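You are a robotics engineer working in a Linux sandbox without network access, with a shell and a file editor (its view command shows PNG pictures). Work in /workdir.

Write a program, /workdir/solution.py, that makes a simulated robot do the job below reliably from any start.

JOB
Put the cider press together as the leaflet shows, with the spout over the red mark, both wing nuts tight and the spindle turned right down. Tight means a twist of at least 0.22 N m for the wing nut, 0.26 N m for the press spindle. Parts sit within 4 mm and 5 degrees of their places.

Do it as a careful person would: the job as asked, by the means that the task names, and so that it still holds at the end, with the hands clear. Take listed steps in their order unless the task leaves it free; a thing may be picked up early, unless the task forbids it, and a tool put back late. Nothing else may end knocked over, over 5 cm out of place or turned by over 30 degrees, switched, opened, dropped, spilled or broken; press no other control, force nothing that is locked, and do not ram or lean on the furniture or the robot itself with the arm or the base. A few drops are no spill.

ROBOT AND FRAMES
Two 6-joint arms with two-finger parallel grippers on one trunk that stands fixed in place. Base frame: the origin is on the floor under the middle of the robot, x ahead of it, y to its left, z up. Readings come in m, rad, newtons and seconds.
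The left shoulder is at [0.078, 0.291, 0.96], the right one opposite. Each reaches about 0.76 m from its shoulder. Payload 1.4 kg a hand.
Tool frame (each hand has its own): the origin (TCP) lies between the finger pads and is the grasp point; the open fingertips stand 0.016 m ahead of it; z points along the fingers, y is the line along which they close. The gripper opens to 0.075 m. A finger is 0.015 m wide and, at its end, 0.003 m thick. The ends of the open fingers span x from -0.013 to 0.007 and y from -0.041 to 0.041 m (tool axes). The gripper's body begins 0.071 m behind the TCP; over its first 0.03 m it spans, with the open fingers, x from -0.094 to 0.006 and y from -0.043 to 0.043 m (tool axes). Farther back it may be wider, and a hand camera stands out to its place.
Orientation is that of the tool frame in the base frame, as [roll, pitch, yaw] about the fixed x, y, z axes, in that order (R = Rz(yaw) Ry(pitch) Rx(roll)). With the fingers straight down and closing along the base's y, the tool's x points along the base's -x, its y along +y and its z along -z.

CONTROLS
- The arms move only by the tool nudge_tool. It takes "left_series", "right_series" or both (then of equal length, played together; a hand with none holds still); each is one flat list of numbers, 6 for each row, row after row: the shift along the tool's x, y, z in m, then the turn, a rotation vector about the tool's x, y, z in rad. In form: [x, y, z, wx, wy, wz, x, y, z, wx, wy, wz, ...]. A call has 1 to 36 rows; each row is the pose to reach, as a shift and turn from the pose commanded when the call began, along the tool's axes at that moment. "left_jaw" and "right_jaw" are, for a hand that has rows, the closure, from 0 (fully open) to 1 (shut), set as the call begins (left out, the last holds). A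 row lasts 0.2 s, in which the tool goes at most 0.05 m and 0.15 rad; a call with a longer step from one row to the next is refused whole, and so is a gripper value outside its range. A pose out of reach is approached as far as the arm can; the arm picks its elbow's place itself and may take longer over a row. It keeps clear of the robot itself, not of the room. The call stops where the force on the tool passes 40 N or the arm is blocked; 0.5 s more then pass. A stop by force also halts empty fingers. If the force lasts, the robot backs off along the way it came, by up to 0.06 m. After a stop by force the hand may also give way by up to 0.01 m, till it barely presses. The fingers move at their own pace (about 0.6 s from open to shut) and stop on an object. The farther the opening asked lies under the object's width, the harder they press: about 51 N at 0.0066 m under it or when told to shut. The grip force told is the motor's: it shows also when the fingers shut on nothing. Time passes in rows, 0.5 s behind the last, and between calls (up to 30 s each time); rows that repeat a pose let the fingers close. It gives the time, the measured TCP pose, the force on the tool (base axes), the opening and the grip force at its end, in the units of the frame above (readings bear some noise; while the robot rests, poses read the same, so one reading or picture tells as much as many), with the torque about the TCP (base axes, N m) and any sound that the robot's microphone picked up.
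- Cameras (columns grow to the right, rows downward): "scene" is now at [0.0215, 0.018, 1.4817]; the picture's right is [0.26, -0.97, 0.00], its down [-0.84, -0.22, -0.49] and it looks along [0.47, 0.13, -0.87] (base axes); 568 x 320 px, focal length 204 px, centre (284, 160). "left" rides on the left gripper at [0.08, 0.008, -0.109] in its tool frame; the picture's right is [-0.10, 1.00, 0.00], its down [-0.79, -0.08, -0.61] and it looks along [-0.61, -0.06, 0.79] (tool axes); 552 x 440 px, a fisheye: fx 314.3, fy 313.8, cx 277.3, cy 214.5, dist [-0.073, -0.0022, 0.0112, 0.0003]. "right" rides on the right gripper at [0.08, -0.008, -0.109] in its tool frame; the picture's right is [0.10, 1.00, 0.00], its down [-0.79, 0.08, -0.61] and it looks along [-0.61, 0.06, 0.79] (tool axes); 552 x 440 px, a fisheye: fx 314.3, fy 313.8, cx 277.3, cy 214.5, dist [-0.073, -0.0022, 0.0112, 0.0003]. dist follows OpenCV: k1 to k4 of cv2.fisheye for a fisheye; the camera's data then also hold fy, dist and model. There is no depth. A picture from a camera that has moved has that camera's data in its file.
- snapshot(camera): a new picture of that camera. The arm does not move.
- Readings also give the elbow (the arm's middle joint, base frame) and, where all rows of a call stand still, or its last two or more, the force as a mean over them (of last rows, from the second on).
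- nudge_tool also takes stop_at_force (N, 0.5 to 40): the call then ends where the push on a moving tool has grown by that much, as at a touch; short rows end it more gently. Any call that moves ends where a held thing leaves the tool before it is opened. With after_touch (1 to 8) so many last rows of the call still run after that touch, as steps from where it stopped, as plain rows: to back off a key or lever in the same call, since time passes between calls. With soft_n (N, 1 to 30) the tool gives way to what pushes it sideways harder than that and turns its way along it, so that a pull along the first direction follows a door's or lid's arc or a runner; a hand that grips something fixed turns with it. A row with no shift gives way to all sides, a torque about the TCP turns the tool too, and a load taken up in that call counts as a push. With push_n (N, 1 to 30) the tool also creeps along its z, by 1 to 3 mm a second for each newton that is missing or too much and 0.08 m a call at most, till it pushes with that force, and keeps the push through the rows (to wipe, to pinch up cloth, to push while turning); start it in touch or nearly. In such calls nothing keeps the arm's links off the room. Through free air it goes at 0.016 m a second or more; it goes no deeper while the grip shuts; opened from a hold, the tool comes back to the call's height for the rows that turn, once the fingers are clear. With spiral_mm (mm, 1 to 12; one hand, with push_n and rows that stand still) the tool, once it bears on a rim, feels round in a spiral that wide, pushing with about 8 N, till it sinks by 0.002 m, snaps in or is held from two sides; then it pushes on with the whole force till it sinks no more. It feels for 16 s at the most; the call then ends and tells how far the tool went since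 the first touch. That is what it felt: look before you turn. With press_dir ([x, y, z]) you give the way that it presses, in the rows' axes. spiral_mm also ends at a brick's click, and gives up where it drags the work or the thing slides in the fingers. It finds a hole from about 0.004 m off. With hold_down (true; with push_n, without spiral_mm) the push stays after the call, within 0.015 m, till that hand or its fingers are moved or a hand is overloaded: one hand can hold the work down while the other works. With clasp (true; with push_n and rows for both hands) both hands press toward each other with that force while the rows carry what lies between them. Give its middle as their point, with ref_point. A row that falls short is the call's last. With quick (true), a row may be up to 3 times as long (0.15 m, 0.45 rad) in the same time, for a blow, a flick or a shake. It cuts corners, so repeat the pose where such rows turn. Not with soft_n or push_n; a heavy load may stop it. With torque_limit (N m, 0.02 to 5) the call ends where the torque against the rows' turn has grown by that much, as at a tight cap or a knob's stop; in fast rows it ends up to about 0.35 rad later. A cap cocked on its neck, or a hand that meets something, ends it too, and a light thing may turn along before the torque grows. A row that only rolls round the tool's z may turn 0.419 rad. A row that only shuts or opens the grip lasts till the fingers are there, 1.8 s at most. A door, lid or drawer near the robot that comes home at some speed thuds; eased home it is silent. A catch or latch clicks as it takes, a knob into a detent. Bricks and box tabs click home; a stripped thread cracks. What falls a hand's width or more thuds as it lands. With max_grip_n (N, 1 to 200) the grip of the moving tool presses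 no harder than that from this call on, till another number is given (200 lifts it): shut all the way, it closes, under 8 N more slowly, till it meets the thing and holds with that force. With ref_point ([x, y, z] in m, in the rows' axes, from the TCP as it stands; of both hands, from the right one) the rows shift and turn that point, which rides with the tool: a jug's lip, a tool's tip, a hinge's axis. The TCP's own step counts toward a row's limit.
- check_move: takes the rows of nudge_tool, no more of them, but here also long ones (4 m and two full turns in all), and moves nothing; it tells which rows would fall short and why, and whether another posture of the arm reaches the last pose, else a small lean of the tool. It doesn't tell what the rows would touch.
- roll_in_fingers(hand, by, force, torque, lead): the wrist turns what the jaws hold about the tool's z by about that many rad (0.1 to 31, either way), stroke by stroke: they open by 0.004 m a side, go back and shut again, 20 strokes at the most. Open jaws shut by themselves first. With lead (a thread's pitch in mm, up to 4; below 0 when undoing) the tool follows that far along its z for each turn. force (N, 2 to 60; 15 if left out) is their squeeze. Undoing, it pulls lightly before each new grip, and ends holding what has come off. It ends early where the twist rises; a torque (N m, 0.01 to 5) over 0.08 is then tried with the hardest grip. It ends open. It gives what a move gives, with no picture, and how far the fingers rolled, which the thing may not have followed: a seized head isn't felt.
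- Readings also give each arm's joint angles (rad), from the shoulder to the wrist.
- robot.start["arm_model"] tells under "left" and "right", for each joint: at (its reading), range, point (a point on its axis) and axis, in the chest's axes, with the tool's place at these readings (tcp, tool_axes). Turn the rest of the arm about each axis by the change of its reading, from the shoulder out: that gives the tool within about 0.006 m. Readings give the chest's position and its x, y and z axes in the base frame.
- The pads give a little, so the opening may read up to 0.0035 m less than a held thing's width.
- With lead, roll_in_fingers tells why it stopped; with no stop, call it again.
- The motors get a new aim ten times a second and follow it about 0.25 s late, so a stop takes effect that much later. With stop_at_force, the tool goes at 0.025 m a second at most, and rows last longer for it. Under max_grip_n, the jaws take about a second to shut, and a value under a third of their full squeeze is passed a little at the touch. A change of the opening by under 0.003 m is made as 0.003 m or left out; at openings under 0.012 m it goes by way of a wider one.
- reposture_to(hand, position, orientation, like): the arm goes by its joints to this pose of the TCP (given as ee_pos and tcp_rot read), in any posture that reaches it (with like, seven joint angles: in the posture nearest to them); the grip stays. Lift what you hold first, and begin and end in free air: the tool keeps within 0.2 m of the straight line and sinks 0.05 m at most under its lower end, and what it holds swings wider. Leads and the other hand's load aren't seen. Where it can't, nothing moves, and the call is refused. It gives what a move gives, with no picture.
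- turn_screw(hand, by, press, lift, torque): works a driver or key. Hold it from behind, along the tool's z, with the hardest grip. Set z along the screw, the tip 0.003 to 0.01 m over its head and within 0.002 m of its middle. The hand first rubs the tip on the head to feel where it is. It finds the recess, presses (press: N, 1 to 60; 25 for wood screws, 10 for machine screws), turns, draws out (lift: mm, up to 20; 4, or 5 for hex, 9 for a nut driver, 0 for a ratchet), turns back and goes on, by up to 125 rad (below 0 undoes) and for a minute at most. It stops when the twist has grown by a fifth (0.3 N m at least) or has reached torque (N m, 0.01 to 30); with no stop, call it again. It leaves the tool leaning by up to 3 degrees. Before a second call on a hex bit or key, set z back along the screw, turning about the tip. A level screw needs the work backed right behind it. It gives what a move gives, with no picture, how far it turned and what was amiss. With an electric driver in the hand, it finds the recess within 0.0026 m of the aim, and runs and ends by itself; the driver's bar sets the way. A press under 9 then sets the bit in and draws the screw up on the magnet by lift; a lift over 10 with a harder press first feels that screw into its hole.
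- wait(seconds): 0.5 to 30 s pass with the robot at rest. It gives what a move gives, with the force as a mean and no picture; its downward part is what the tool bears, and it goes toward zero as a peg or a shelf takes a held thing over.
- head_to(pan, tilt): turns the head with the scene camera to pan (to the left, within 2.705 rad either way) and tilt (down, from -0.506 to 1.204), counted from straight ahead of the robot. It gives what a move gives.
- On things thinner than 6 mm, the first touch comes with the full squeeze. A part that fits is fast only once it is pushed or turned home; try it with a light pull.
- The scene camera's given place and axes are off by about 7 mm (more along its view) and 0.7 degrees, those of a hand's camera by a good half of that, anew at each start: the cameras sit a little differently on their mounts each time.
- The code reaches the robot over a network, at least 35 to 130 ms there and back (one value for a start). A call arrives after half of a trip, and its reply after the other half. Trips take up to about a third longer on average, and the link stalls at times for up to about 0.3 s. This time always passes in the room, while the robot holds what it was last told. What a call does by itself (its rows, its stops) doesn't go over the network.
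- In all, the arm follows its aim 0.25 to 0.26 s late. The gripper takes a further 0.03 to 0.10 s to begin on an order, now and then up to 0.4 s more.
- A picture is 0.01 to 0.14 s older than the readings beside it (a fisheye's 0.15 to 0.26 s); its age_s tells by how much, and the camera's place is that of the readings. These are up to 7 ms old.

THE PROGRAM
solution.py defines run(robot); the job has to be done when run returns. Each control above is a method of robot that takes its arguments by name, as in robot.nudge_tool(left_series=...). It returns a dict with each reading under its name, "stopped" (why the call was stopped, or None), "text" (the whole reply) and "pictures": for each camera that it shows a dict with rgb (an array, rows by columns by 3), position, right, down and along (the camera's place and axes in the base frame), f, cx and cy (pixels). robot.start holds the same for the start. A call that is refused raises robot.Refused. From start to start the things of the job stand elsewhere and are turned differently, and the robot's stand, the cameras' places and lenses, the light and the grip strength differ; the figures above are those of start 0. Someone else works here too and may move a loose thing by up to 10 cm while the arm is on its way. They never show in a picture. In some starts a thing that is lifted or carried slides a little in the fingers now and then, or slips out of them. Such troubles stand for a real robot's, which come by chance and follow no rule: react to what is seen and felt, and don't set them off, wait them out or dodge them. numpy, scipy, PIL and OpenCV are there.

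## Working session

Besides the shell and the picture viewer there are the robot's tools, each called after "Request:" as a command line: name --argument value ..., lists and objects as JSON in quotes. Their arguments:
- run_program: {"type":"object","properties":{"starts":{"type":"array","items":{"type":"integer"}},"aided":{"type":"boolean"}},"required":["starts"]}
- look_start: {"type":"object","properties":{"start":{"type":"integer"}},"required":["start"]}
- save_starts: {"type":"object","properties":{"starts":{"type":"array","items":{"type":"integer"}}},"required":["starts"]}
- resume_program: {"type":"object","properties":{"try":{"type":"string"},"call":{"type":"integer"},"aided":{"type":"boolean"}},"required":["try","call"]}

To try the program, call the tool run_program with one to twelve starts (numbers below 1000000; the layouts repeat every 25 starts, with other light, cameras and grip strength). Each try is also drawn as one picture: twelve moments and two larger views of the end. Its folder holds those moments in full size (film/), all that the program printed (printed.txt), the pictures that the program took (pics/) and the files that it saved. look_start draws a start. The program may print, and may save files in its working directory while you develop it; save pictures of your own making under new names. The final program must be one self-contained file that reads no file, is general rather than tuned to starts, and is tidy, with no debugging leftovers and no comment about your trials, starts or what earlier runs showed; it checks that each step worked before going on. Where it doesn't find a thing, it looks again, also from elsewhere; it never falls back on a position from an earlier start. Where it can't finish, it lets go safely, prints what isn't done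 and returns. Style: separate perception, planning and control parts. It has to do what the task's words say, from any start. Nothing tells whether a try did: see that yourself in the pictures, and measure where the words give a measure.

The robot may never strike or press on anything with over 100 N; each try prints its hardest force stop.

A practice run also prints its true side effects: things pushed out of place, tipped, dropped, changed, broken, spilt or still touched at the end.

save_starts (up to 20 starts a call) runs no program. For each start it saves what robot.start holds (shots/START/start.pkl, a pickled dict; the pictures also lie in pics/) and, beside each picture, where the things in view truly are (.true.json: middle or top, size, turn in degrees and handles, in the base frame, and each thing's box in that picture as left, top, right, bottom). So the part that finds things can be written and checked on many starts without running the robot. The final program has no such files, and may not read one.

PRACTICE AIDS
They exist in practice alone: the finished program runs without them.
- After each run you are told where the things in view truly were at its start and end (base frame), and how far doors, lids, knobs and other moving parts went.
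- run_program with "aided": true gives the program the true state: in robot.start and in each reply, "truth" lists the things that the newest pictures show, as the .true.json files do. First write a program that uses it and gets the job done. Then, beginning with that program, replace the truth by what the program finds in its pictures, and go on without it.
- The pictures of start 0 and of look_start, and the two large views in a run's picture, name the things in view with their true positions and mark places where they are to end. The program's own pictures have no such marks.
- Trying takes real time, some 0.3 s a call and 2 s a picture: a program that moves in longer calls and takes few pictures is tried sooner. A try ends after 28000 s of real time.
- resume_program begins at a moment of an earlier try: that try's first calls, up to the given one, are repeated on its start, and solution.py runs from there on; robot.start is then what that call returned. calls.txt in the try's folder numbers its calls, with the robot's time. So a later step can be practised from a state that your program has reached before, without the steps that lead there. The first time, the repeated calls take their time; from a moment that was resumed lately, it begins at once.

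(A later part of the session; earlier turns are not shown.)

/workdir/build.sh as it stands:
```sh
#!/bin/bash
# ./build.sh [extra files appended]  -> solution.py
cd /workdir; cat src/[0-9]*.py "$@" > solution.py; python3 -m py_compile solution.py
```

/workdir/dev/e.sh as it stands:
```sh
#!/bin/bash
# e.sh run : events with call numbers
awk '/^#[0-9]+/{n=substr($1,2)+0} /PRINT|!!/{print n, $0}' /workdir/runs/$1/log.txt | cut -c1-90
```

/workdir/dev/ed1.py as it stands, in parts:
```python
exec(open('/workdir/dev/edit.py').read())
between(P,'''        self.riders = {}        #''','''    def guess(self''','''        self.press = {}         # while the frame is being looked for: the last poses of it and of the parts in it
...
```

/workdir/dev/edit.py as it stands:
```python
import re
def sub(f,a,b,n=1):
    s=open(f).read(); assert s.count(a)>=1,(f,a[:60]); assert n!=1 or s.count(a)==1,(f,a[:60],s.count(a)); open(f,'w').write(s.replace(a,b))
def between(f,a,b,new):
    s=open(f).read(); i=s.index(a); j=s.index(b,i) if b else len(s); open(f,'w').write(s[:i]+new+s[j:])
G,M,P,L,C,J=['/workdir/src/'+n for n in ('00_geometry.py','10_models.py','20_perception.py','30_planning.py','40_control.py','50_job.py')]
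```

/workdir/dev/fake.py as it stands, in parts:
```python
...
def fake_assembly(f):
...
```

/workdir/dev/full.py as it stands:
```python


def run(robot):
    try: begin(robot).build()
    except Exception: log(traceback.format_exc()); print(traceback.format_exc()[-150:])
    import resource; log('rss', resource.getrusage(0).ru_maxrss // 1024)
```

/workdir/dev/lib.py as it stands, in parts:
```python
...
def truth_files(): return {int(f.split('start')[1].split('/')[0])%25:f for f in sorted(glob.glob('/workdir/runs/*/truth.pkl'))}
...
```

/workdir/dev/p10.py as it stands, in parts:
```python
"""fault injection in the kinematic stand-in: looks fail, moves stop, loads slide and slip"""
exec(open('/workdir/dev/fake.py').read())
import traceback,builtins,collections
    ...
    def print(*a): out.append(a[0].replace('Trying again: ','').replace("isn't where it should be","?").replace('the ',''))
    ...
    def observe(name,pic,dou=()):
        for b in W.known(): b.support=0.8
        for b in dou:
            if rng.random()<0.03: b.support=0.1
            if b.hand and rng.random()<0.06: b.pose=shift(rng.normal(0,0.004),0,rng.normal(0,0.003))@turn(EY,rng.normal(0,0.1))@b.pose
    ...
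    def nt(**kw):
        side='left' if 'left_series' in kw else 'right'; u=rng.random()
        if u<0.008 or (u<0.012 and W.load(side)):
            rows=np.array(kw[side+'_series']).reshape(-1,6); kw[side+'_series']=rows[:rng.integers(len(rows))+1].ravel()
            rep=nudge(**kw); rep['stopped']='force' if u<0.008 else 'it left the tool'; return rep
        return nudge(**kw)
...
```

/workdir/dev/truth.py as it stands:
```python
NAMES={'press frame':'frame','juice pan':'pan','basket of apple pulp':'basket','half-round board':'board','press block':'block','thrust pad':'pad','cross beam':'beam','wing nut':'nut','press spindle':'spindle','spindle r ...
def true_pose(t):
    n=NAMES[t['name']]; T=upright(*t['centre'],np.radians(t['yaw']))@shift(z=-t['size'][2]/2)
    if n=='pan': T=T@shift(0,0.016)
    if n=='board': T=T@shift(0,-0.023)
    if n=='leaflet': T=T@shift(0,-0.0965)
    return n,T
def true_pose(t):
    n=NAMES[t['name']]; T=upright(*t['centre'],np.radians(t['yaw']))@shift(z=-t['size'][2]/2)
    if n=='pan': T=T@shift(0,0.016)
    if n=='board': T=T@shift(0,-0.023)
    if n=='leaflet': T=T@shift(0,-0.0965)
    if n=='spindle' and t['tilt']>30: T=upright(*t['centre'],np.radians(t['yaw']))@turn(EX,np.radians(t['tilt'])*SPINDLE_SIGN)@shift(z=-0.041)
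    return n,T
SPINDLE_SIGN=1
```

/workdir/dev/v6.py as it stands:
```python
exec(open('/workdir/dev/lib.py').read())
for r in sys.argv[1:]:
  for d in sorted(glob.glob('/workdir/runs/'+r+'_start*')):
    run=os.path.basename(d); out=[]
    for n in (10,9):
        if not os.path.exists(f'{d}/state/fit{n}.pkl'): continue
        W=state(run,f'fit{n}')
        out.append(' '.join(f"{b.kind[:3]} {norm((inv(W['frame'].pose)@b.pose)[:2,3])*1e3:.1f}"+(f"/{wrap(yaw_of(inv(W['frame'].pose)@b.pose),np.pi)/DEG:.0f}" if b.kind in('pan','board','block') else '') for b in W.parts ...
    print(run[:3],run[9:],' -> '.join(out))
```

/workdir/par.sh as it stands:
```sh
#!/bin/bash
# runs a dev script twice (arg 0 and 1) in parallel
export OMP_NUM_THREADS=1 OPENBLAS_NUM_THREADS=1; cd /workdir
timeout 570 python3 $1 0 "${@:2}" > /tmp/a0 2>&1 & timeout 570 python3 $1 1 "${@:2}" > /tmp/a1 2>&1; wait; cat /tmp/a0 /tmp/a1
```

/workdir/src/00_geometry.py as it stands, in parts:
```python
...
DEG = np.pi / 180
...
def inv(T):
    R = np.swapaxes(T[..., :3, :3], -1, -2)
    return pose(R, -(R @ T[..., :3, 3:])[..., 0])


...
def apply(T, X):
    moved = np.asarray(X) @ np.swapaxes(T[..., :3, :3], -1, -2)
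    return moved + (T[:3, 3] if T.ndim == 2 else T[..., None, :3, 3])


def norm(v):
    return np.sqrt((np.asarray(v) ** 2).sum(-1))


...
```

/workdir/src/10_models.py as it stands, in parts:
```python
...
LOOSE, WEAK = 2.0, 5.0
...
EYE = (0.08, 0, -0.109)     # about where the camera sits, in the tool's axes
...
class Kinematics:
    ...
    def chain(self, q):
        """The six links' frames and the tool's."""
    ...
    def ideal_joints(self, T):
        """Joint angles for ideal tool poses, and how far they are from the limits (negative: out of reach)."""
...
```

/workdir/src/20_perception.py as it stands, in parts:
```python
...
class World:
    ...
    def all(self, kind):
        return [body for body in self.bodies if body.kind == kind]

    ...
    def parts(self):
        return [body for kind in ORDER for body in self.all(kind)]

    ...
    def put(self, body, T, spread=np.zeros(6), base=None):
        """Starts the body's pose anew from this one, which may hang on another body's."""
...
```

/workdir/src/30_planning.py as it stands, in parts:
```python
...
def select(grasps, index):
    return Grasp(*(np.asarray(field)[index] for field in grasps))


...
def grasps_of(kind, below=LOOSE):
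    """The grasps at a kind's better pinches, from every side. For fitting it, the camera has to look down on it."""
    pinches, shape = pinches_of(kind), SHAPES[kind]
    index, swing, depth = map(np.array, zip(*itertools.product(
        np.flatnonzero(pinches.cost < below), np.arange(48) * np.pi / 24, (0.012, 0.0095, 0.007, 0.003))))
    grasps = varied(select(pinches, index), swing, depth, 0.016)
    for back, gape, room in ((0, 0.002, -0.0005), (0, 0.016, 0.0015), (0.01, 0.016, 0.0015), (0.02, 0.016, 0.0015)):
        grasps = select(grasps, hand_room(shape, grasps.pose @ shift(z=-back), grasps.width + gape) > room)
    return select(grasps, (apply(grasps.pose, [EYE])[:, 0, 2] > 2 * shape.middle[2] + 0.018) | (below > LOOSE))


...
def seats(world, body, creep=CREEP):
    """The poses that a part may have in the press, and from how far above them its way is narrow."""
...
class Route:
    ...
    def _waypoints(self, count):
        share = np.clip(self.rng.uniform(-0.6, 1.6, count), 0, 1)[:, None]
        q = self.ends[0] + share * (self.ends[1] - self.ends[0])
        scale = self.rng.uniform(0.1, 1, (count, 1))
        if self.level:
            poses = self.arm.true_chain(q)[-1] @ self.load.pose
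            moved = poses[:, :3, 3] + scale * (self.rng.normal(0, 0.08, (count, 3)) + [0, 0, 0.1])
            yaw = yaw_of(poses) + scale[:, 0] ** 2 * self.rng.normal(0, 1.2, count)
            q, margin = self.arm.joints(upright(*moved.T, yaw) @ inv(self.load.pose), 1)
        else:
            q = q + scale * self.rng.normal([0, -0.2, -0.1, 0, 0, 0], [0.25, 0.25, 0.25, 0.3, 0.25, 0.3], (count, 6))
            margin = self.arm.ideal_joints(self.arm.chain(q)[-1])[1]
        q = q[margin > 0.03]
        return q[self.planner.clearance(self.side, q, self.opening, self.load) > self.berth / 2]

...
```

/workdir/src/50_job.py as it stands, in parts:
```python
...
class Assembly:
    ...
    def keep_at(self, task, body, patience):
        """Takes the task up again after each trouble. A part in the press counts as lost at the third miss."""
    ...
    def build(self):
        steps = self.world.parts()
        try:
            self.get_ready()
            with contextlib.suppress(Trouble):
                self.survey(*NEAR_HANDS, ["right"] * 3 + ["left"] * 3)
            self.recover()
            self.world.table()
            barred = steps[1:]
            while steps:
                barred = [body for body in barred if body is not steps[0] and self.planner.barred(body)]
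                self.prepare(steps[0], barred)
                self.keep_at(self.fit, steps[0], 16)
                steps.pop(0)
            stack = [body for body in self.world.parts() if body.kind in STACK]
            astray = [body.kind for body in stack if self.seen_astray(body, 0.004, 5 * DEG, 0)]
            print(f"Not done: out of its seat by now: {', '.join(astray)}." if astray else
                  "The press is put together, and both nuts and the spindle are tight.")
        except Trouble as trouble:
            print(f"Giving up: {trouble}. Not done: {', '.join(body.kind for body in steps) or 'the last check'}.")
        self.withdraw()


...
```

```bash
cd /workdir && sed -i 's/rng.random()<0.03: b.support/rng.random()<0.06: b.support/; s/u<0.008 or (u<0.012/u<0.02 or (u<0.035/; s/if u<0.008 else/if u<0.02 else/' dev/p10.py && ./par.sh dev/p10.py 8 9 10 11 12 13 14 15 16 17
```

```text
8 59s basket ? | board slip | pad ? | nut slip | 2x nut ? | left stop | nut ? | OK
10 67s board ? | left met | 2x nut ? | nut slip | right stop | 2x nut ? | spindle ? | OK
12 81s left stop | 2x board ? | right stop | board ? | left stop | board ? | left stop | board ? | block ? | beam ? | nut ? | right stop | nut slip | left stop | nut ? | nut slip | nut ? | Giving up: nut didn't get into its place Not done: nut, nut, spindle
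14 45s 2x right met | 3x board ? | right met | board ? | block ? | right stop | beam slip | left met | left stop | 4x spindle ? | OK
16 98s 2x pan ? | 2x basket ? | pad slip | 2x right stop | nut slip | 2x nut ? | left stop | nut ? | nut slip | 2x nut ? | Giving up: nut didn't get into its place Not done: nut, spindle
9 61s pan ? | basket ? | left met | block ? | 2x pad ? | beam slip | nut ? | 2x spindle ? | left met | OK
11 73s pan ? | 2x spindle ? | left met | basket ? | 2x beam ? | 2x beam slip | right met | 3x beam ? | beam slip | right met | OK
13 49s left met | pan ? | frame ? | pan ? | right met | nut ? | right stop | 2x nut ? | OK
15 112s frame ? | pan ? | pan slip | left met | pan ? | block ? | block slip | 5x block ? | left stop | left met | 2x nut ? | left stop | spindle ? | left met | 2x spindle ? | left stop | Traceback (most recent call last):
  File "/workdir/src/40_controlpy", line 78, in travel
    stopped = selfsend(selfpaced(aims, speed), opening)
  File "/workdir/src/40_controlpy", line 47, in send
    self_read(selfrobotnudge_tool(**options))
               ~~~~~~~~~~~~~~~~~~~~~^^^^^^^^^^^

17 135s pan ? | left stop | frame ? | pan ? | 2x left met | basket ? | 2x left met | 2x board ? | pad ? | beam ? | 2x nut ? | nut slip | nut ? | OK
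```

```bash
cd /workdir && sed -i 's/m\[:300\]/m[-700:]/' dev/p10.py && ./par.sh dev/p10.py 15 18 19 20 21 22 23 24
```

```text
15 113s frame ? | pan ? | pan slip | left met | pan ? | block ? | block slip | 5x block ? | left stop | left met | 2x nut ? | left stop | spindle ? | left met | 2x spindle ? | left stop | Traceback (most recent call last):
  File "/workdir/src/40_controlpy", line 78, in travel
    stopped = selfsend(selfpaced(aims, speed), opening)
  File "/workdir/src/40_controlpy", line 47, in send
    self_read(selfrobotnudge_tool(**options))
               ~~~~~~~~~~~~~~~~~~~~~^^^^^^^^^^^
  File "/workdir/dev/p10py", line 34, in nt
    return nudge(**kw)
  File "<string>", line 14, in nudge_tool
AssertionError: -0029931916041200934

19 49s pan ? | left stop | 2x block ? | beam ? | beam slip | left stop | 2x nut ? | OK
21 58s left stop | left met | board ? | 2x right met | 2x board slip | 3x board ? | block ? | 3x right stop | left met | OK
23 94s pan ? | left met | 2x nut ? | right met | nut ? | OK
18 151s pan ? | frame ? | no free way for left arm | pan ? | 2x basket ? | basket slip | board ? | 2x right met | left met | OK
20 65s 3x board ? | beam ? | left met | beam ? | left stop | 2x beam ? | nut ? | right met | left stop | left met | OK
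22 81s 2x pan ? | basket ? | board ? | block ? | block slip | block ? | right met | pad ? | 2x right stop | pad ? | nut ? | nut slip | OK
24 59s frame ? | basket ? | board ? | right met | 2x block ? | beam ? | left met | left stop | nut ? | left met | spindle ? | left stop | OK
```

```bash
cd /workdir && python - <<'E'
exec(open('/workdir/dev/edit.py').read())
sub(L,"""            margin = self.arm.ideal_joints(self.arm.chain(q)[-1])[1]
        q = q[margin > 0.03]""","""            q, margin = self.arm.ideal_joints(self.arm.chain(q)[-1])
        q = q[margin > 0.03]""")
sub(J,"self.keep_at(self.fit, steps[0], 16)","self.keep_at(self.fit, steps[0], 24)")
E
cat > dev/p11.py <<'E'
"""camera elevation of the nuts' final moves, with a cost on low ones"""
exec(open('/workdir/dev/fake.py').read())
import builtins
F=truth_files(); _g=grasps_of
def elev(P): e=apply(P,[EYE])[...,0,:]; return np.arcsin(e[...,2]/norm(e))
w=[0,4][int(sys.argv[1])]
def grasps_of(kind,*a):
    g=_g(kind,*a); return g._replace(cost=g.cost+w*np.maximum(0.55-elev(g.pose),0)) if kind=='nut' else g
out=[]
for k in sorted(F):
    A=fake_assembly(F[k]); W=A.world; A.screw_down=lambda b:True; E=[]
    for b in W.parts()[:7]: W.put(b,seats(W,b)[0][0]); b.fitted=True
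    ss=A.start_screw
    def s(h,b,g): E.append(f'{elev(inv(b.pose))/DEG:.0f}'+'h'*(b.width<0.03)+'+'*(len(A.log)-1)); A.log.clear(); return ss(h,b,g)
    A.start_screw=s; A.survey=lambda *a:0
    try:
        for b in W.all('nut'): A.keep_at(A.fit,b,8)
    except Exception as e: E.append('X')
    out.append(f'{k}:'+','.join(E))
builtins.print(w,' '.join(out))
E
./par.sh dev/p11.py
```

```text
0 0:X 1:X 2:X 3:X 4:X 5:X 6:X 7:X 8:X 9:X 10:X 11:X 12:X 13:X 14:X 15:X 16:X 17:X 18:X 19:X 20:X 21:X 22:X 23:X 24:X
4 0:X 1:X 2:X 3:X 4:X 5:X 6:X 7:X 8:X 9:X 10:X 11:X 12:X 13:X 14:X 15:X 16:X 17:X 18:X 19:X 20:X 21:X 22:X 23:X 24:X
```

```bash
cd /workdir && sed -i "s/except Exception as e: E.append('X')/except Trouble as e: E.append('X')/" dev/p11.py && ./par.sh dev/p11.py 2>&1 | tail -8 | cut -c1-600
```

```text
                           ~~~~~~~~~^^^^^^^^^^^^
  File "/workdir/src/50_job.py", line 265, in seat
    if (entry < 0.004 or self.enters(hand, body, goal, entry, aside)) and finish(hand, body, goal):
                                                                          ~~~~~~^^^^^^^^^^^^^^^^^^
  File "/workdir/dev/p11.py", line 14, in s
    def s(h,b,g): E.append(f'{elev(inv(b.pose))/DEG:.0f}'+'h'*(b.width<0.03)+'+'*(len(A.log)-1)); A.log.clear(); return ss(h,b,g)
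                                                          ~~~^^~~~~~~~~~~~~~
TypeError: can't multiply sequence by non-int of type 'numpy.bool'
```

```bash
cd /workdir && sed -i "s/'h'\*(b.width<0.03)/'h'*bool(b.width<0.03)/" dev/p11.py && ./par.sh dev/p11.py 2>&1 | tail -8 | cut -c1-600
```

```text
0 0:45,30 1:23,45+ 2:38,30 3:45,30 4:45,23 5:38,16 6:30,52 7:88,52+ 8:38,16 9:30,52 10:88,45+ 11:30,30+ 12:30,45+ 13:72,30 14:45,30 15:23,16 16:23,38+ 17:30,45+ 18:38,16 19:30,23 20:45+,45 21:38,16 22:30,38 23:30,38+ 24:65h,45
4 0:45,30 1:23,45+ 2:38,30 3:45,30 4:45,23 5:38,24 6:30,52 7:88,52+ 8:38,16 9:30,52 10:88,45+ 11:30,38+ 12:30,45+ 13:72,30 14:45,38 15:23,45+ 16:87,38+ 17:30,45+ 18:38,16 19:30,23 20:45+,45 21:38,38+ 22:30,38 23:30,38+ 24:65h,45
```

```bash
cd /workdir && python - <<'E'
exec(open('/workdir/dev/edit.py').read())
sub(L,"""    return select(grasps, (apply(grasps.pose, [EYE])[:, 0, 2] > 2 * shape.middle[2] + 0.018) | (below > LOOSE))
""","""    eye_over_top = apply(grasps.pose, [EYE])[:, 0, 2] - 2 * shape.middle[2]
    grasps = grasps._replace(cost=grasps.cost + 30 * np.maximum(0.058 - eye_over_top, 0) * (kind == "nut"))
    return select(grasps, (eye_over_top > 0.018) | (below > LOOSE))
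""")
E
sed -i 's/w=\[0,4\]/w=[0,0]/' dev/p11.py; OMP_NUM_THREADS=1 python dev/p11.py 0 | cut -c1-500; ./build.sh dev/hooks.py dev/full.py; cp -r src old/src_038; df -h /workdir | tail -1
```

```text
0 0:45,31 1:23,45+ 2:38,31 3:45,31 4:45,23 5:38,24 6:31,52 7:88,52+ 8:38,16 9:31,52 10:88,45+ 11:31,38+ 12:31,45+ 13:72,31 14:45,38 15:23,45+ 16:87,38+ 17:31,45+ 18:38,16 19:31,23 20:45+,45 21:38,38+ 22:31,38 23:31,38+ 24:65h,45
/dev/vda        252G  8.8G   73G  11% /
```

Request:
run_program --starts '[253,262,263,243,244,251,259,260,261,266]' --aided true

```text
start 253: the program ran to its end; ended at 1504 s after 698 calls; force stops 0; side effects: none; picture: runs/038_start253/film.png
truly, at the start (base frame, m): press frame middle [0.404, 0.216, 0.844], turned 85.0 degrees; juice pan middle [0.445, 0.586, 0.752], turned 155.0 degrees; basket of apple pulp middle [0.61, 0.364, 0.785], turned -138.0 degrees; half-round board middle [0.376, -0.088, 0.756], turned 162.0 degrees; half-round board middle [0.532, -0.127, 0.756], turned -85.0 degrees; press block middle [0.622, -0.12, 0.751], turned -3.0 degrees; thrust pad middle [0.296, -0.203, 0.751], turned -98.0 degrees; cross beam middle [0.372, -0.002, 0.749], turned -2.0 degrees; wing nut middle [0.289, -0.071, 0.75], turned -58.0 degrees; wing nut middle [0.384, -0.188, 0.75], turned -177.0 degrees; press spindle middle [0.626, 0.11, 0.751], turned 176.0 degrees
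truly, at the end (base frame, m): press frame middle [0.404, 0.216, 0.844], turned 84.0 degrees; juice pan middle [0.419, 0.214, 0.778], turned 84.0 degrees; basket of apple pulp middle [0.404, 0.217, 0.815], turned -178.0 degrees; half-round board middle [0.428, 0.216, 0.858], turned -95.0 degrees; half-round board middle [0.38, 0.218, 0.858], turned 85.0 degrees; press block middle [0.405, 0.215, 0.885], turned 86.0 degrees; thrust pad middle [0.404, 0.215, 0.901], turned -99.0 degrees; cross beam middle [0.403, 0.216, 0.931], turned -96.0 degrees; wing nut middle [0.394, 0.114, 0.95], turned 84.0 degrees; wing nut middle [0.414, 0.317, 0.95], turned -64.0 degrees; press spindle middle [0.403, 0.216, 0.954], turned -27.0 degrees
The press is put together, and both nuts and the spindle are tight.

start 262: the program ran to its end; ended at 1713 s after 888 calls; force stops 0; side effects: none; picture: runs/038_start262/film.png
truly, at the start (base frame, m): press frame middle [0.455, 0.145, 0.844], turned -90.0 degrees; juice pan middle [0.362, 0.465, 0.752], turned -147.0 degrees; basket of apple pulp middle [0.604, 0.373, 0.785], turned 161.0 degrees; half-round board middle [0.273, -0.06, 0.756], turned 133.0 degrees; half-round board middle [0.305, 0.079, 0.756], turned 0.0 degrees; press block middle [0.331, -0.213, 0.751], turned -85.0 degrees; thrust pad middle [0.444, -0.086, 0.751], turned 138.0 degrees; cross beam middle [0.485, -0.033, 0.749], turned 0.0 degrees; wing nut middle [0.395, -0.283, 0.75], turned -19.0 degrees; wing nut middle [0.51, -0.097, 0.75], turned -6.0 degrees; press spindle middle [0.637, -0.128, 0.751], turned -147.0 degrees; spindle rest middle [0.608, 0.065, 0.757], turned -90.0 degrees
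truly, at the end (base frame, m): press frame middle [0.455, 0.145, 0.844], turned -90.0 degrees; juice pan middle [0.438, 0.145, 0.778], turned -90.0 degrees; basket of apple pulp middle [0.455, 0.145, 0.815], turned 124.0 degrees; half-round board middle [0.43, 0.144, 0.858], turned 90.0 degrees; half-round board middle [0.478, 0.146, 0.858], turned -91.0 degrees; press block middle [0.455, 0.147, 0.885], turned 93.0 degrees; thrust pad middle [0.456, 0.146, 0.901], turned 142.0 degrees; cross beam middle [0.454, 0.145, 0.931], turned -90.0 degrees; wing nut middle [0.455, 0.247, 0.95], turned 31.0 degrees; wing nut middle [0.455, 0.043, 0.95], turned -69.0 degrees; press spindle middle [0.454, 0.145, 0.954], turned -77.0 degrees
The press is put together, and both nuts and the spindle are tight.

start 263: the program ran to its end; ended at 1734 s after 875 calls; force stops 0; side effects: none; picture: runs/038_start263/film.png
truly, at the start (base frame, m): press frame middle [0.307, 0.105, 0.844], turned 3.0 degrees; juice pan middle [0.277, 0.397, 0.752], turned 78.0 degrees; basket of apple pulp middle [0.66, 0.355, 0.785], turned 2.0 degrees; half-round board middle [0.251, -0.206, 0.756], turned 138.0 degrees; half-round board middle [0.363, -0.149, 0.756], turned 87.0 degrees; press block middle [0.21, -0.094, 0.751], turned 163.0 degrees; thrust pad middle [0.526, -0.192, 0.751], turned 175.0 degrees; cross beam middle [0.385, -0.033, 0.749], turned 0.0 degrees; wing nut middle [0.309, -0.309, 0.75], turned -100.0 degrees; wing nut middle [0.405, -0.293, 0.75], turned -20.0 degrees; press spindle middle [0.461, -0.116, 0.751], turned -108.0 degrees; spindle rest middle [0.508, 0.065, 0.757], turned -90.0 degrees; leaflet middle [0.675, -0.125,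 0.873], turned -86.0 degrees
truly, at the end (base frame, m): press frame middle [0.307, 0.105, 0.844], turned 3.0 degrees; juice pan middle [0.307, 0.088, 0.778], turned 2.0 degrees; basket of apple pulp middle [0.306, 0.106, 0.815], turned -34.0 degrees; half-round board middle [0.304, 0.13, 0.858], turned 3.0 degrees; half-round board middle [0.308, 0.082, 0.858], turned -178.0 degrees; press block middle [0.306, 0.107, 0.885], turned -176.0 degrees; thrust pad middle [0.307, 0.107, 0.901], turned -172.0 degrees; cross beam middle [0.307, 0.106, 0.931], turned 3.0 degrees; wing nut middle [0.409, 0.11, 0.95], turned -150.0 degrees; wing nut middle [0.205, 0.101, 0.95], turned 16.0 degrees; press spindle middle [0.307, 0.106, 0.954], turned 32.0 degrees
The press is put together, and both nuts and the spindle are tight.

start 243: the program ran to its end; ended at 1765 s after 935 calls; force stops 0; side effects: none; picture: runs/038_start243/film.png
truly, at the start (base frame, m): press frame middle [0.467, 0.029, 0.844], turned -90.0 degrees; juice pan middle [0.393, 0.326, 0.752], turned -157.0 degrees; basket of apple pulp middle [0.617, 0.292, 0.785], turned -36.0 degrees; half-round board middle [0.311, -0.084, 0.756], turned -98.0 degrees; half-round board middle [0.533, -0.383, 0.756], turned 165.0 degrees; press block middle [0.631, -0.302, 0.751], turned 6.0 degrees; thrust pad middle [0.491, -0.259, 0.751], turned -68.0 degrees; cross beam middle [0.497, -0.16, 0.749], turned -4.0 degrees; wing nut middle [0.343, -0.355, 0.75], turned 144.0 degrees; wing nut middle [0.436, -0.223, 0.75], turned 58.0 degrees; press spindle middle [0.625, 0.062, 0.751], turned 142.0 degrees; spindle rest middle [0.608, -0.035, 0.757], turned -90.0 degrees
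truly, at the end (base frame, m): press frame middle [0.467, 0.028, 0.844], turned -90.0 degrees; juice pan middle [0.453, 0.029, 0.778], turned -91.0 degrees; basket of apple pulp middle [0.467, 0.029, 0.815], turned -46.0 degrees; half-round board middle [0.443, 0.028, 0.858], turned 90.0 degrees; half-round board middle [0.49, 0.03, 0.858], turned -90.0 degrees; press block middle [0.467, 0.03, 0.885], turned 92.0 degrees; thrust pad middle [0.467, 0.029, 0.901], turned -27.0 degrees; cross beam middle [0.467, 0.029, 0.931], turned 90.0 degrees; wing nut middle [0.468, 0.13, 0.95], turned 122.0 degrees; wing nut middle [0.466, -0.074, 0.95], turned 134.0 degrees; press spindle middle [0.467, 0.029, 0.954], turned -44.0 degrees
The press is put together, and both nuts and the spindle are tight.

start 244: the program ran to its end; ended at 1706 s after 875 calls; force stops 1, the hardest at 40 N; side effects: none; picture: runs/038_start244/film.png
truly, at the start (base frame, m): press frame middle [0.398, 0.204, 0.844], turned 5.0 degrees; juice pan middle [0.416, 0.451, 0.752], turned -162.0 degrees; basket of apple pulp middle [0.647, 0.342, 0.785], turned -160.0 degrees; half-round board middle [0.305, 0.041, 0.756], turned 22.0 degrees; half-round board middle [0.527, -0.259, 0.756], turned 22.0 degrees; press block middle [0.454, -0.027, 0.751], turned -86.0 degrees; thrust pad middle [0.335, -0.163, 0.751], turned -167.0 degrees; cross beam middle [0.73, 0.159, 0.749], turned -174.0 degrees; wing nut middle [0.291, -0.233, 0.75], turned -14.0 degrees; wing nut middle [0.508, -0.119, 0.75], turned 11.0 degrees; press spindle middle [0.675, 0.066, 0.781], turned -89.0 degrees; spindle rest middle [0.636, 0.051, 0.757], turned -82.0 degrees
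truly, at the end (base frame, m): press frame middle [0.398, 0.204, 0.844], turned 5.0 degrees; juice pan middle [0.4, 0.189, 0.778], turned 6.0 degrees; basket of apple pulp middle [0.398, 0.205, 0.815], turned 174.0 degrees; half-round board middle [0.396, 0.229, 0.858], turned 4.0 degrees; half-round board middle [0.401, 0.181, 0.858], turned -177.0 degrees; press block middle [0.398, 0.204, 0.885], turned -173.0 degrees; cross beam middle [0.397, 0.205, 0.931], turned 5.0 degrees; wing nut middle [0.296, 0.195, 0.95], turned 36.0 degrees; wing nut middle [0.499, 0.214, 0.95], turned 62.0 degrees; press spindle middle [0.397, 0.205, 0.954], turned 11.0 degrees
The press is put together, and both nuts and the spindle are tight.

start 251: the program ran to its end; ended at 1538 s after 759 calls; force stops 0; side effects: none; picture: runs/038_start251/film.png
truly, at the start (base frame, m): press frame middle [0.4, 0.233, 0.844], turned -88.0 degrees; juice pan middle [0.351, 0.551, 0.752], turned 26.0 degrees; basket of apple pulp middle [0.593, 0.341, 0.785], turned 11.0 degrees; half-round board middle [0.243, 0.014, 0.756], turned -16.0 degrees; half-round board middle [0.28, -0.145, 0.756], turned -128.0 degrees; press block middle [0.43, -0.074, 0.751], turned -56.0 degrees; thrust pad middle [0.459, -0.157, 0.751], turned 153.0 degrees; cross beam middle [0.44, 0.012, 0.749], turned 3.0 degrees; wing nut middle [0.283, -0.292, 0.75], turned -16.0 degrees; wing nut middle [0.521, -0.135, 0.75], turned -60.0 degrees; press spindle middle [0.639, -0.005, 0.752], turned -119.0 degrees; spindle rest middle [0.558, 0.115, 0.757], turned -90.0 degrees
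truly, at the end (base frame, m): press frame middle [0.399, 0.233, 0.844], turned -88.0 degrees; juice pan middle [0.385, 0.232, 0.778], turned -88.0 degrees; basket of apple pulp middle [0.399, 0.232, 0.815], turned 28.0 degrees; half-round board middle [0.375, 0.232, 0.858], turned 90.0 degrees; half-round board middle [0.424, 0.234, 0.858], turned -89.0 degrees; press block middle [0.399, 0.233, 0.885], turned 93.0 degrees; thrust pad middle [0.398, 0.233, 0.901], turned 150.0 degrees; cross beam middle [0.4, 0.233, 0.931], turned 91.0 degrees; wing nut middle [0.397, 0.335, 0.95], turned 23.0 degrees; wing nut middle [0.402, 0.131, 0.95], turned -42.0 degrees; press spindle middle [0.4, 0.233, 0.954], turned -22.0 degrees
The press is put together, and both nuts and the spindle are tight.

start 259: the program ran to its end; ended at 1413 s after 661 calls; force stops 0; side effects: none; picture: runs/038_start259/film.png
truly, at the start (base frame, m): press frame middle [0.386, 0.227, 0.844], turned -86.0 degrees; juice pan middle [0.404, 0.579, 0.752], turned -143.0 degrees; basket of apple pulp middle [0.639, 0.429, 0.785], turned -125.0 degrees; half-round board middle [0.27, -0.171, 0.756], turned -107.0 degrees; half-round board middle [0.432, -0.1, 0.756], turned -167.0 degrees; press block middle [0.589, -0.065, 0.751], turned -178.0 degrees; thrust pad middle [0.247, -0.006, 0.751], turned -142.0 degrees; cross beam middle [0.416, 0.007, 0.749], turned 4.0 degrees; wing nut middle [0.477, -0.267, 0.75], turned 103.0 degrees; wing nut middle [0.329, -0.081, 0.75], turned -110.0 degrees; press spindle middle [0.596, 0.034, 0.751], turned 78.0 degrees; spindle rest middle [0.558, 0.115, 0.757], turned -90.0 degrees
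truly, at the end (base frame, m): press frame middle [0.386, 0.227, 0.844], turned -87.0 degrees; juice pan middle [0.369, 0.226, 0.778], turned -86.0 degrees; basket of apple pulp middle [0.385, 0.226, 0.815], turned -111.0 degrees; half-round board middle [0.409, 0.229, 0.858], turned -87.0 degrees; half-round board middle [0.361, 0.224, 0.858], turned 94.0 degrees; press block middle [0.385, 0.229, 0.885], turned -85.0 degrees; thrust pad middle [0.385, 0.227, 0.901], turned -142.0 degrees; cross beam middle [0.385, 0.226, 0.931], turned 93.0 degrees; wing nut middle [0.392, 0.125, 0.95], turned 152.0 degrees; wing nut middle [0.379, 0.329, 0.95], turned -87.0 degrees; press spindle middle [0.385, 0.226, 0.954], turned -44.0 degrees
The press is put together, and both nuts and the spindle are tight.

start 260: the program ran to its end; ended at 1866 s after 938 calls; force stops 0; side effects: none; picture: runs/038_start260/film.png
truly, at the start (base frame, m): press frame middle [0.455, 0.195, 0.844], turned -90.0 degrees; juice pan middle [0.419, 0.463, 0.752], turned 119.0 degrees; basket of apple pulp middle [0.663, 0.314, 0.785], turned -61.0 degrees; half-round board middle [0.319, -0.073, 0.756], turned -149.0 degrees; half-round board middle [0.308, 0.091, 0.756], turned -113.0 degrees; press block middle [0.471, -0.086, 0.751], turned -106.0 degrees; thrust pad middle [0.481, -0.268, 0.751], turned -72.0 degrees; cross beam middle [0.554, 0.033, 0.749], turned 177.0 degrees; wing nut middle [0.332, -0.24, 0.75], turned 76.0 degrees; wing nut middle [0.527, -0.161, 0.75], turned -57.0 degrees; press spindle middle [0.655, -0.05, 0.751], turned 97.0 degrees; spindle rest middle [0.608, 0.115, 0.757], turned -90.0 degrees
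truly, at the end (base frame, m): press frame middle [0.455, 0.195, 0.844], turned -90.0 degrees; juice pan middle [0.437, 0.195, 0.778], turned -91.0 degrees; basket of apple pulp middle [0.453, 0.195, 0.815], turned -70.0 degrees; half-round board middle [0.43, 0.194, 0.858], turned 90.0 degrees; half-round board middle [0.477, 0.196, 0.858], turned -91.0 degrees; press block middle [0.454, 0.196, 0.885], turned -87.0 degrees; thrust pad middle [0.453, 0.196, 0.901], turned 135.0 degrees; cross beam middle [0.455, 0.195, 0.931], turned 90.0 degrees; wing nut middle [0.456, 0.093, 0.95], turned 27.0 degrees; wing nut middle [0.454, 0.297, 0.95], turned 30.0 degrees; press spindle middle [0.455, 0.195, 0.954], turned -22.0 degrees
The press is put together, and both nuts and the spindle are tight.

start 261: the program ran to its end; ended at 1800 s after 904 calls; force stops 0; side effects: none; picture: runs/038_start261/film.png
truly, at the start (base frame, m): press frame middle [0.49, 0.092, 0.844], turned -93.0 degrees; juice pan middle [0.373, 0.41, 0.752], turned -19.0 degrees; basket of apple pulp middle [0.57, 0.326, 0.785], turned 12.0 degrees; half-round board middle [0.518, -0.335, 0.756], turned -172.0 degrees; half-round board middle [0.334, -0.079, 0.756], turned -67.0 degrees; press block middle [0.335, 0.033, 0.751], turned 99.0 degrees; thrust pad middle [0.346, -0.282, 0.751], turned 94.0 degrees; cross beam middle [0.526, -0.106, 0.749], turned 169.0 degrees; wing nut middle [0.507, -0.256, 0.75], turned 44.0 degrees; wing nut middle [0.67, -0.324, 0.75], turned -42.0 degrees; press spindle middle [0.685, 0.095, 0.751], turned 96.0 degrees; spindle rest middle [0.676, 0.038, 0.757], turned -94.0 degrees
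truly, at the end (base frame, m): press frame middle [0.49, 0.092, 0.844], turned -93.0 degrees; juice pan middle [0.475, 0.092, 0.778], turned -93.0 degrees; basket of apple pulp middle [0.491, 0.092, 0.815], turned -36.0 degrees; half-round board middle [0.467, 0.092, 0.858], turned 86.0 degrees; half-round board middle [0.515, 0.091, 0.858], turned -94.0 degrees; press block middle [0.49, 0.094, 0.885], turned 90.0 degrees; thrust pad middle [0.49, 0.093, 0.901], turned 96.0 degrees; cross beam middle [0.489, 0.092, 0.931], turned 87.0 degrees; wing nut middle [0.485, -0.01, 0.95], turned 144.0 degrees; wing nut middle [0.496, 0.194, 0.95], turned -49.0 degrees; press spindle middle [0.489, 0.092, 0.954], turned -55.0 degrees
The press is put together, and both nuts and the spindle are tight.

start 266: the program ran to its end; ended at 1826 s after 967 calls; force stops 0; side effects: none; picture: runs/038_start266/film.png
truly, at the start (base frame, m): press frame middle [0.455, 0.198, 0.844], turned -88.0 degrees; juice pan middle [0.431, 0.478, 0.752], turned -133.0 degrees; basket of apple pulp middle [0.7, 0.354, 0.785], turned 6.0 degrees; half-round board middle [0.321, -0.131, 0.756], turned 22.0 degrees; half-round board middle [0.35, -0.025, 0.756], turned 130.0 degrees; press block middle [0.442, -0.054, 0.751], turned -2.0 degrees; thrust pad middle [0.317, -0.201, 0.751], turned -95.0 degrees; cross beam middle [0.602, -0.116, 0.749], turned 74.0 degrees; wing nut middle [0.313, -0.311, 0.75], turned 38.0 degrees; wing nut middle [0.486, -0.197, 0.75], turned -72.0 degrees; press spindle middle [0.568, -0.003, 0.751], turned -103.0 degrees
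truly, at the end (base frame, m): press frame middle [0.455, 0.198, 0.844], turned -88.0 degrees; juice pan middle [0.439, 0.198, 0.778], turned -88.0 degrees; basket of apple pulp middle [0.453, 0.198, 0.815], turned 16.0 degrees; half-round board middle [0.429, 0.196, 0.858], turned 93.0 degrees; half-round board middle [0.477, 0.2, 0.858], turned -88.0 degrees; press block middle [0.454, 0.198, 0.885], turned 93.0 degrees; thrust pad middle [0.454, 0.197, 0.901], turned -82.0 degrees; cross beam middle [0.454, 0.198, 0.931], turned 92.0 degrees; wing nut middle [0.451, 0.3, 0.95], turned 91.0 degrees; wing nut middle [0.458, 0.096, 0.95], turned -31.0 degrees; press spindle middle [0.454, 0.198, 0.954], turned 24.0 degrees
The press is put together, and both nuts and the spindle are tight.
```

```bash
cd /workdir; dev/e.sh 038 2>&1 | cut -c1-260 | head -70; python dev/v6.py 038
```

```text
awk: fatal: cannot open file `/workdir/runs/038/log.txt' for reading: No such file or directory
038 243 blo 1.9/-2 pad 0.6 -> pan 2.5/-0 bas 0.2 boa 1.4/0 boa 1.0/-2 blo 1.7/3 pad 0.4
038 244 blo 0.7/-2 pad 0.8 -> pan 1.3/1 bas 1.0 boa 1.5/-1 boa 1.4/-1 blo 0.3/1 pad 2.7
038 251 blo 0.5/-2 pad 1.1 -> pan 1.6/1 bas 0.9 boa 0.7/-0 boa 2.4/-2 blo 0.5/1 pad 1.2
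038 253 blo 0.6/-2 pad 0.9 -> pan 0.4/-0 bas 1.5 boa 0.8/0 boa 2.8/1 blo 1.3/1 pad 1.2
038 259 blo 1.6/-2 pad 0.5 -> pan 0.6/0 bas 1.0 boa 0.6/-0 boa 2.1/1 blo 1.6/2 pad 1.0
038 260 blo 1.6/-2 pad 0.8 -> pan 2.8/-2 bas 2.0 boa 2.3/-1 boa 1.9/1 blo 0.7/3 pad 1.6
038 261 blo 0.9/-2 pad 0.5 -> pan 1.3/0 bas 0.7 boa 1.0/0 boa 1.4/-0 blo 1.6/3 pad 0.3
038 262 blo 0.6/-2 pad 2.1 -> pan 1.2/0 bas 0.9 boa 0.5/-1 boa 1.9/0 blo 1.4/3 pad 1.2
038 263 blo 1.9/-3 pad 2.2 -> pan 1.2/-0 bas 1.2 boa 0.4/-0 boa 2.8/-0 blo 2.0/1 pad 1.6
038 266 blo 0.2/-2 pad 1.4 -> pan 1.1/0 bas 1.5 boa 2.3/1 boa 1.6/-0 blo 0.2/1 pad 0.5
```

```bash
cd /workdir && cat dev/e.sh; for d in runs/038_*; do echo "== $d"; awk '/^#[0-9]+/{n=$1} /^PRINT Try|> haul .* (hop|drag)|> righting|> handle|thud|force on|left the tool|enters False|centred False/{print n, substr($0,1,90)}' $d/log.txt | sed 's/PRINT Trying again: //; s/  */ /g' | tr '\n' ';' | cut -c1-900; echo; done
```

```text
#!/bin/bash
# e.sh run : events with call numbers
awk '/^#[0-9]+/{n=substr($1,2)+0} /PRINT|!!/{print n, $0}' /workdir/runs/$1/log.txt | cut -c1-90
== runs/038_start243
#173 > enters False [ -2.3 -0.7 115. ] yaw -179 tilt 0.4 ;#183 > enters False [ -4.6 -0.4 113.9] yaw 180 tilt 1.0 ;#197 > enters False [ -3.2 -1.1 116.5] yaw -179 tilt 1.0 ;#217 > enters False [ 0.4 1.2 116.3] yaw -180 tilt 0.7 ;#254 > haul block r w44 lean 8 c1.3 drag [-51.3 28.2 0. ] 2.8 (4s);#365 > centred False [101.3 2.1 208.9] yaw -165 tilt 7.7 ;#744 > haul spindle l w9 lean 45 c2.9 hop [-71.3 148.5 0. ] 38.5 (6s);

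== runs/038_start244
#264 > haul beam l w32 lean 27 c5.7 drag [-72.1 -27.8 0. ] 8.7 (6s);#278 > haul beam r w32 lean 40 c6.2 drag [-129.6 -43.4 0. ] 22.1 (5s);#641 > haul spindle l w9 lean 52 c2.8 hop [-119.9 -4.6 0. ] 27.1 (5s);#652 the spindle isn't where it should be.;#659 > haul spindle r w14 lean 41 c1.2 hop [-83. -69.2 0. ] 38.1 (15s);#675 the spindle isn't where it should be.;#729 #729 1416s l n4 [-1.1 0.4 0.7] [-0.1 -2.2 -0.1] F [-1 -1 -3] M [-0.19, -0.07, 0.01] w 1;

== runs/038_start251
#298 > centred False [ 99.7 1.2 208.9] yaw -120 tilt 7.4 ;#572 > haul spindle r w9 lean 46 c2.7 hop [-141.9 -133.9 0. ] -62.6 (13s);

== runs/038_start253
#149 > enters False [ -0.9 -0.8 114. ] yaw 180 tilt 0.5 ;#167 > haul block r w44 lean 28 c1.0 drag [-127. 42.5 0. ] 11.5 (2s);#249 > enters False [ 0.1 0.8 203.1] yaw -0 tilt 2.9 ;#523 > haul spindle l w9 lean 22 c3.1 hop [ 0.8 88.3 0. ] 34.8 (4s);

== runs/038_start259
#145 > haul block r w44 lean 25 c0.8 hop [-96.6 15.1 0. ] 5.5 (4s);#490 > haul spindle l w14 lean 30 c1.1 hop [-115.6 -10.2 0. ] 59.3 (12s);

== runs/038_start260
#161 the board isn't where it should be.;#196 > enters False [ -0.9 -1.5 113.8] yaw -180 tilt 0.5 ;#738 > haul spindle r w14 lean 39 c1.0 hop [-141.7 -61.2 0. ] 27.4 (4s);#753 > haul spindle r w14 lean 16 c1.0 hop [-83.9 -51.7 0. ] 46.3 (7s);

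== runs/038_start261
#32 > haul spindle l w9 lean 45 c2.9 hop [-34.8 48.1 0. ] -67.6 (3s);#698 > haul spindle l w14 lean 31 c1.4 hop [-136.7 131.4 0. ] 11.0 (4s);

== runs/038_start262
#54 > enters False [ 0.1 -0.5 31.5] yaw 0 tilt 0.3 ;#219 the pad isn't where it should be.;#682 > haul spindle r w9 lean 28 c2.3 hop [-85. -52.6 0. ] 0.1 (6s);#684 the spindle isn't where it should be.;#691 > haul spindle r w14 lean 23 c1.1 drag [-44.7 -61.9 0. ] 8.3 (5s);

== runs/038_start263
#169 > haul block r w44 lean 11 c1.5 drag [ 49.2 -33.5 0. ] 37.7 (12s);#287 > enters False [ -0. 0.4 204.6] yaw 0 tilt 0.6 ;#702 a pose is out of the right arm's reach.;

== runs/038_start266
#30 the pan isn't where it should be.;#125 #125 240s l n22 [ 132.6 -227.9 -123.5] [ 5.9 -2.1 10.9] F [2 0 0] M [0.02, -0.02, 0.0] w ;#125 the basket slipped out of the fingers.;#210 > enters False [ 1.7 0.7 113.7] yaw 0 tilt 0.9 ;#752 #752 1430s l n21 [-118.3 217.3 -138.9] [ 1.2 -0.5 -0.4] F [-9 8 -2] M [-0.06, -0.06, -0;#752 the spindle slipped out of the fingers.;#776 > enters False [ -0.5 -0.3 200.2] yaw 105 tilt 0.4 ;#788 > enters False [ -1. 0.5 200.2] yaw 105 tilt 1.2 ;#800 > enters False [ 0.6 -0. 200.2] yaw 105 tilt 1.0 ;
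```

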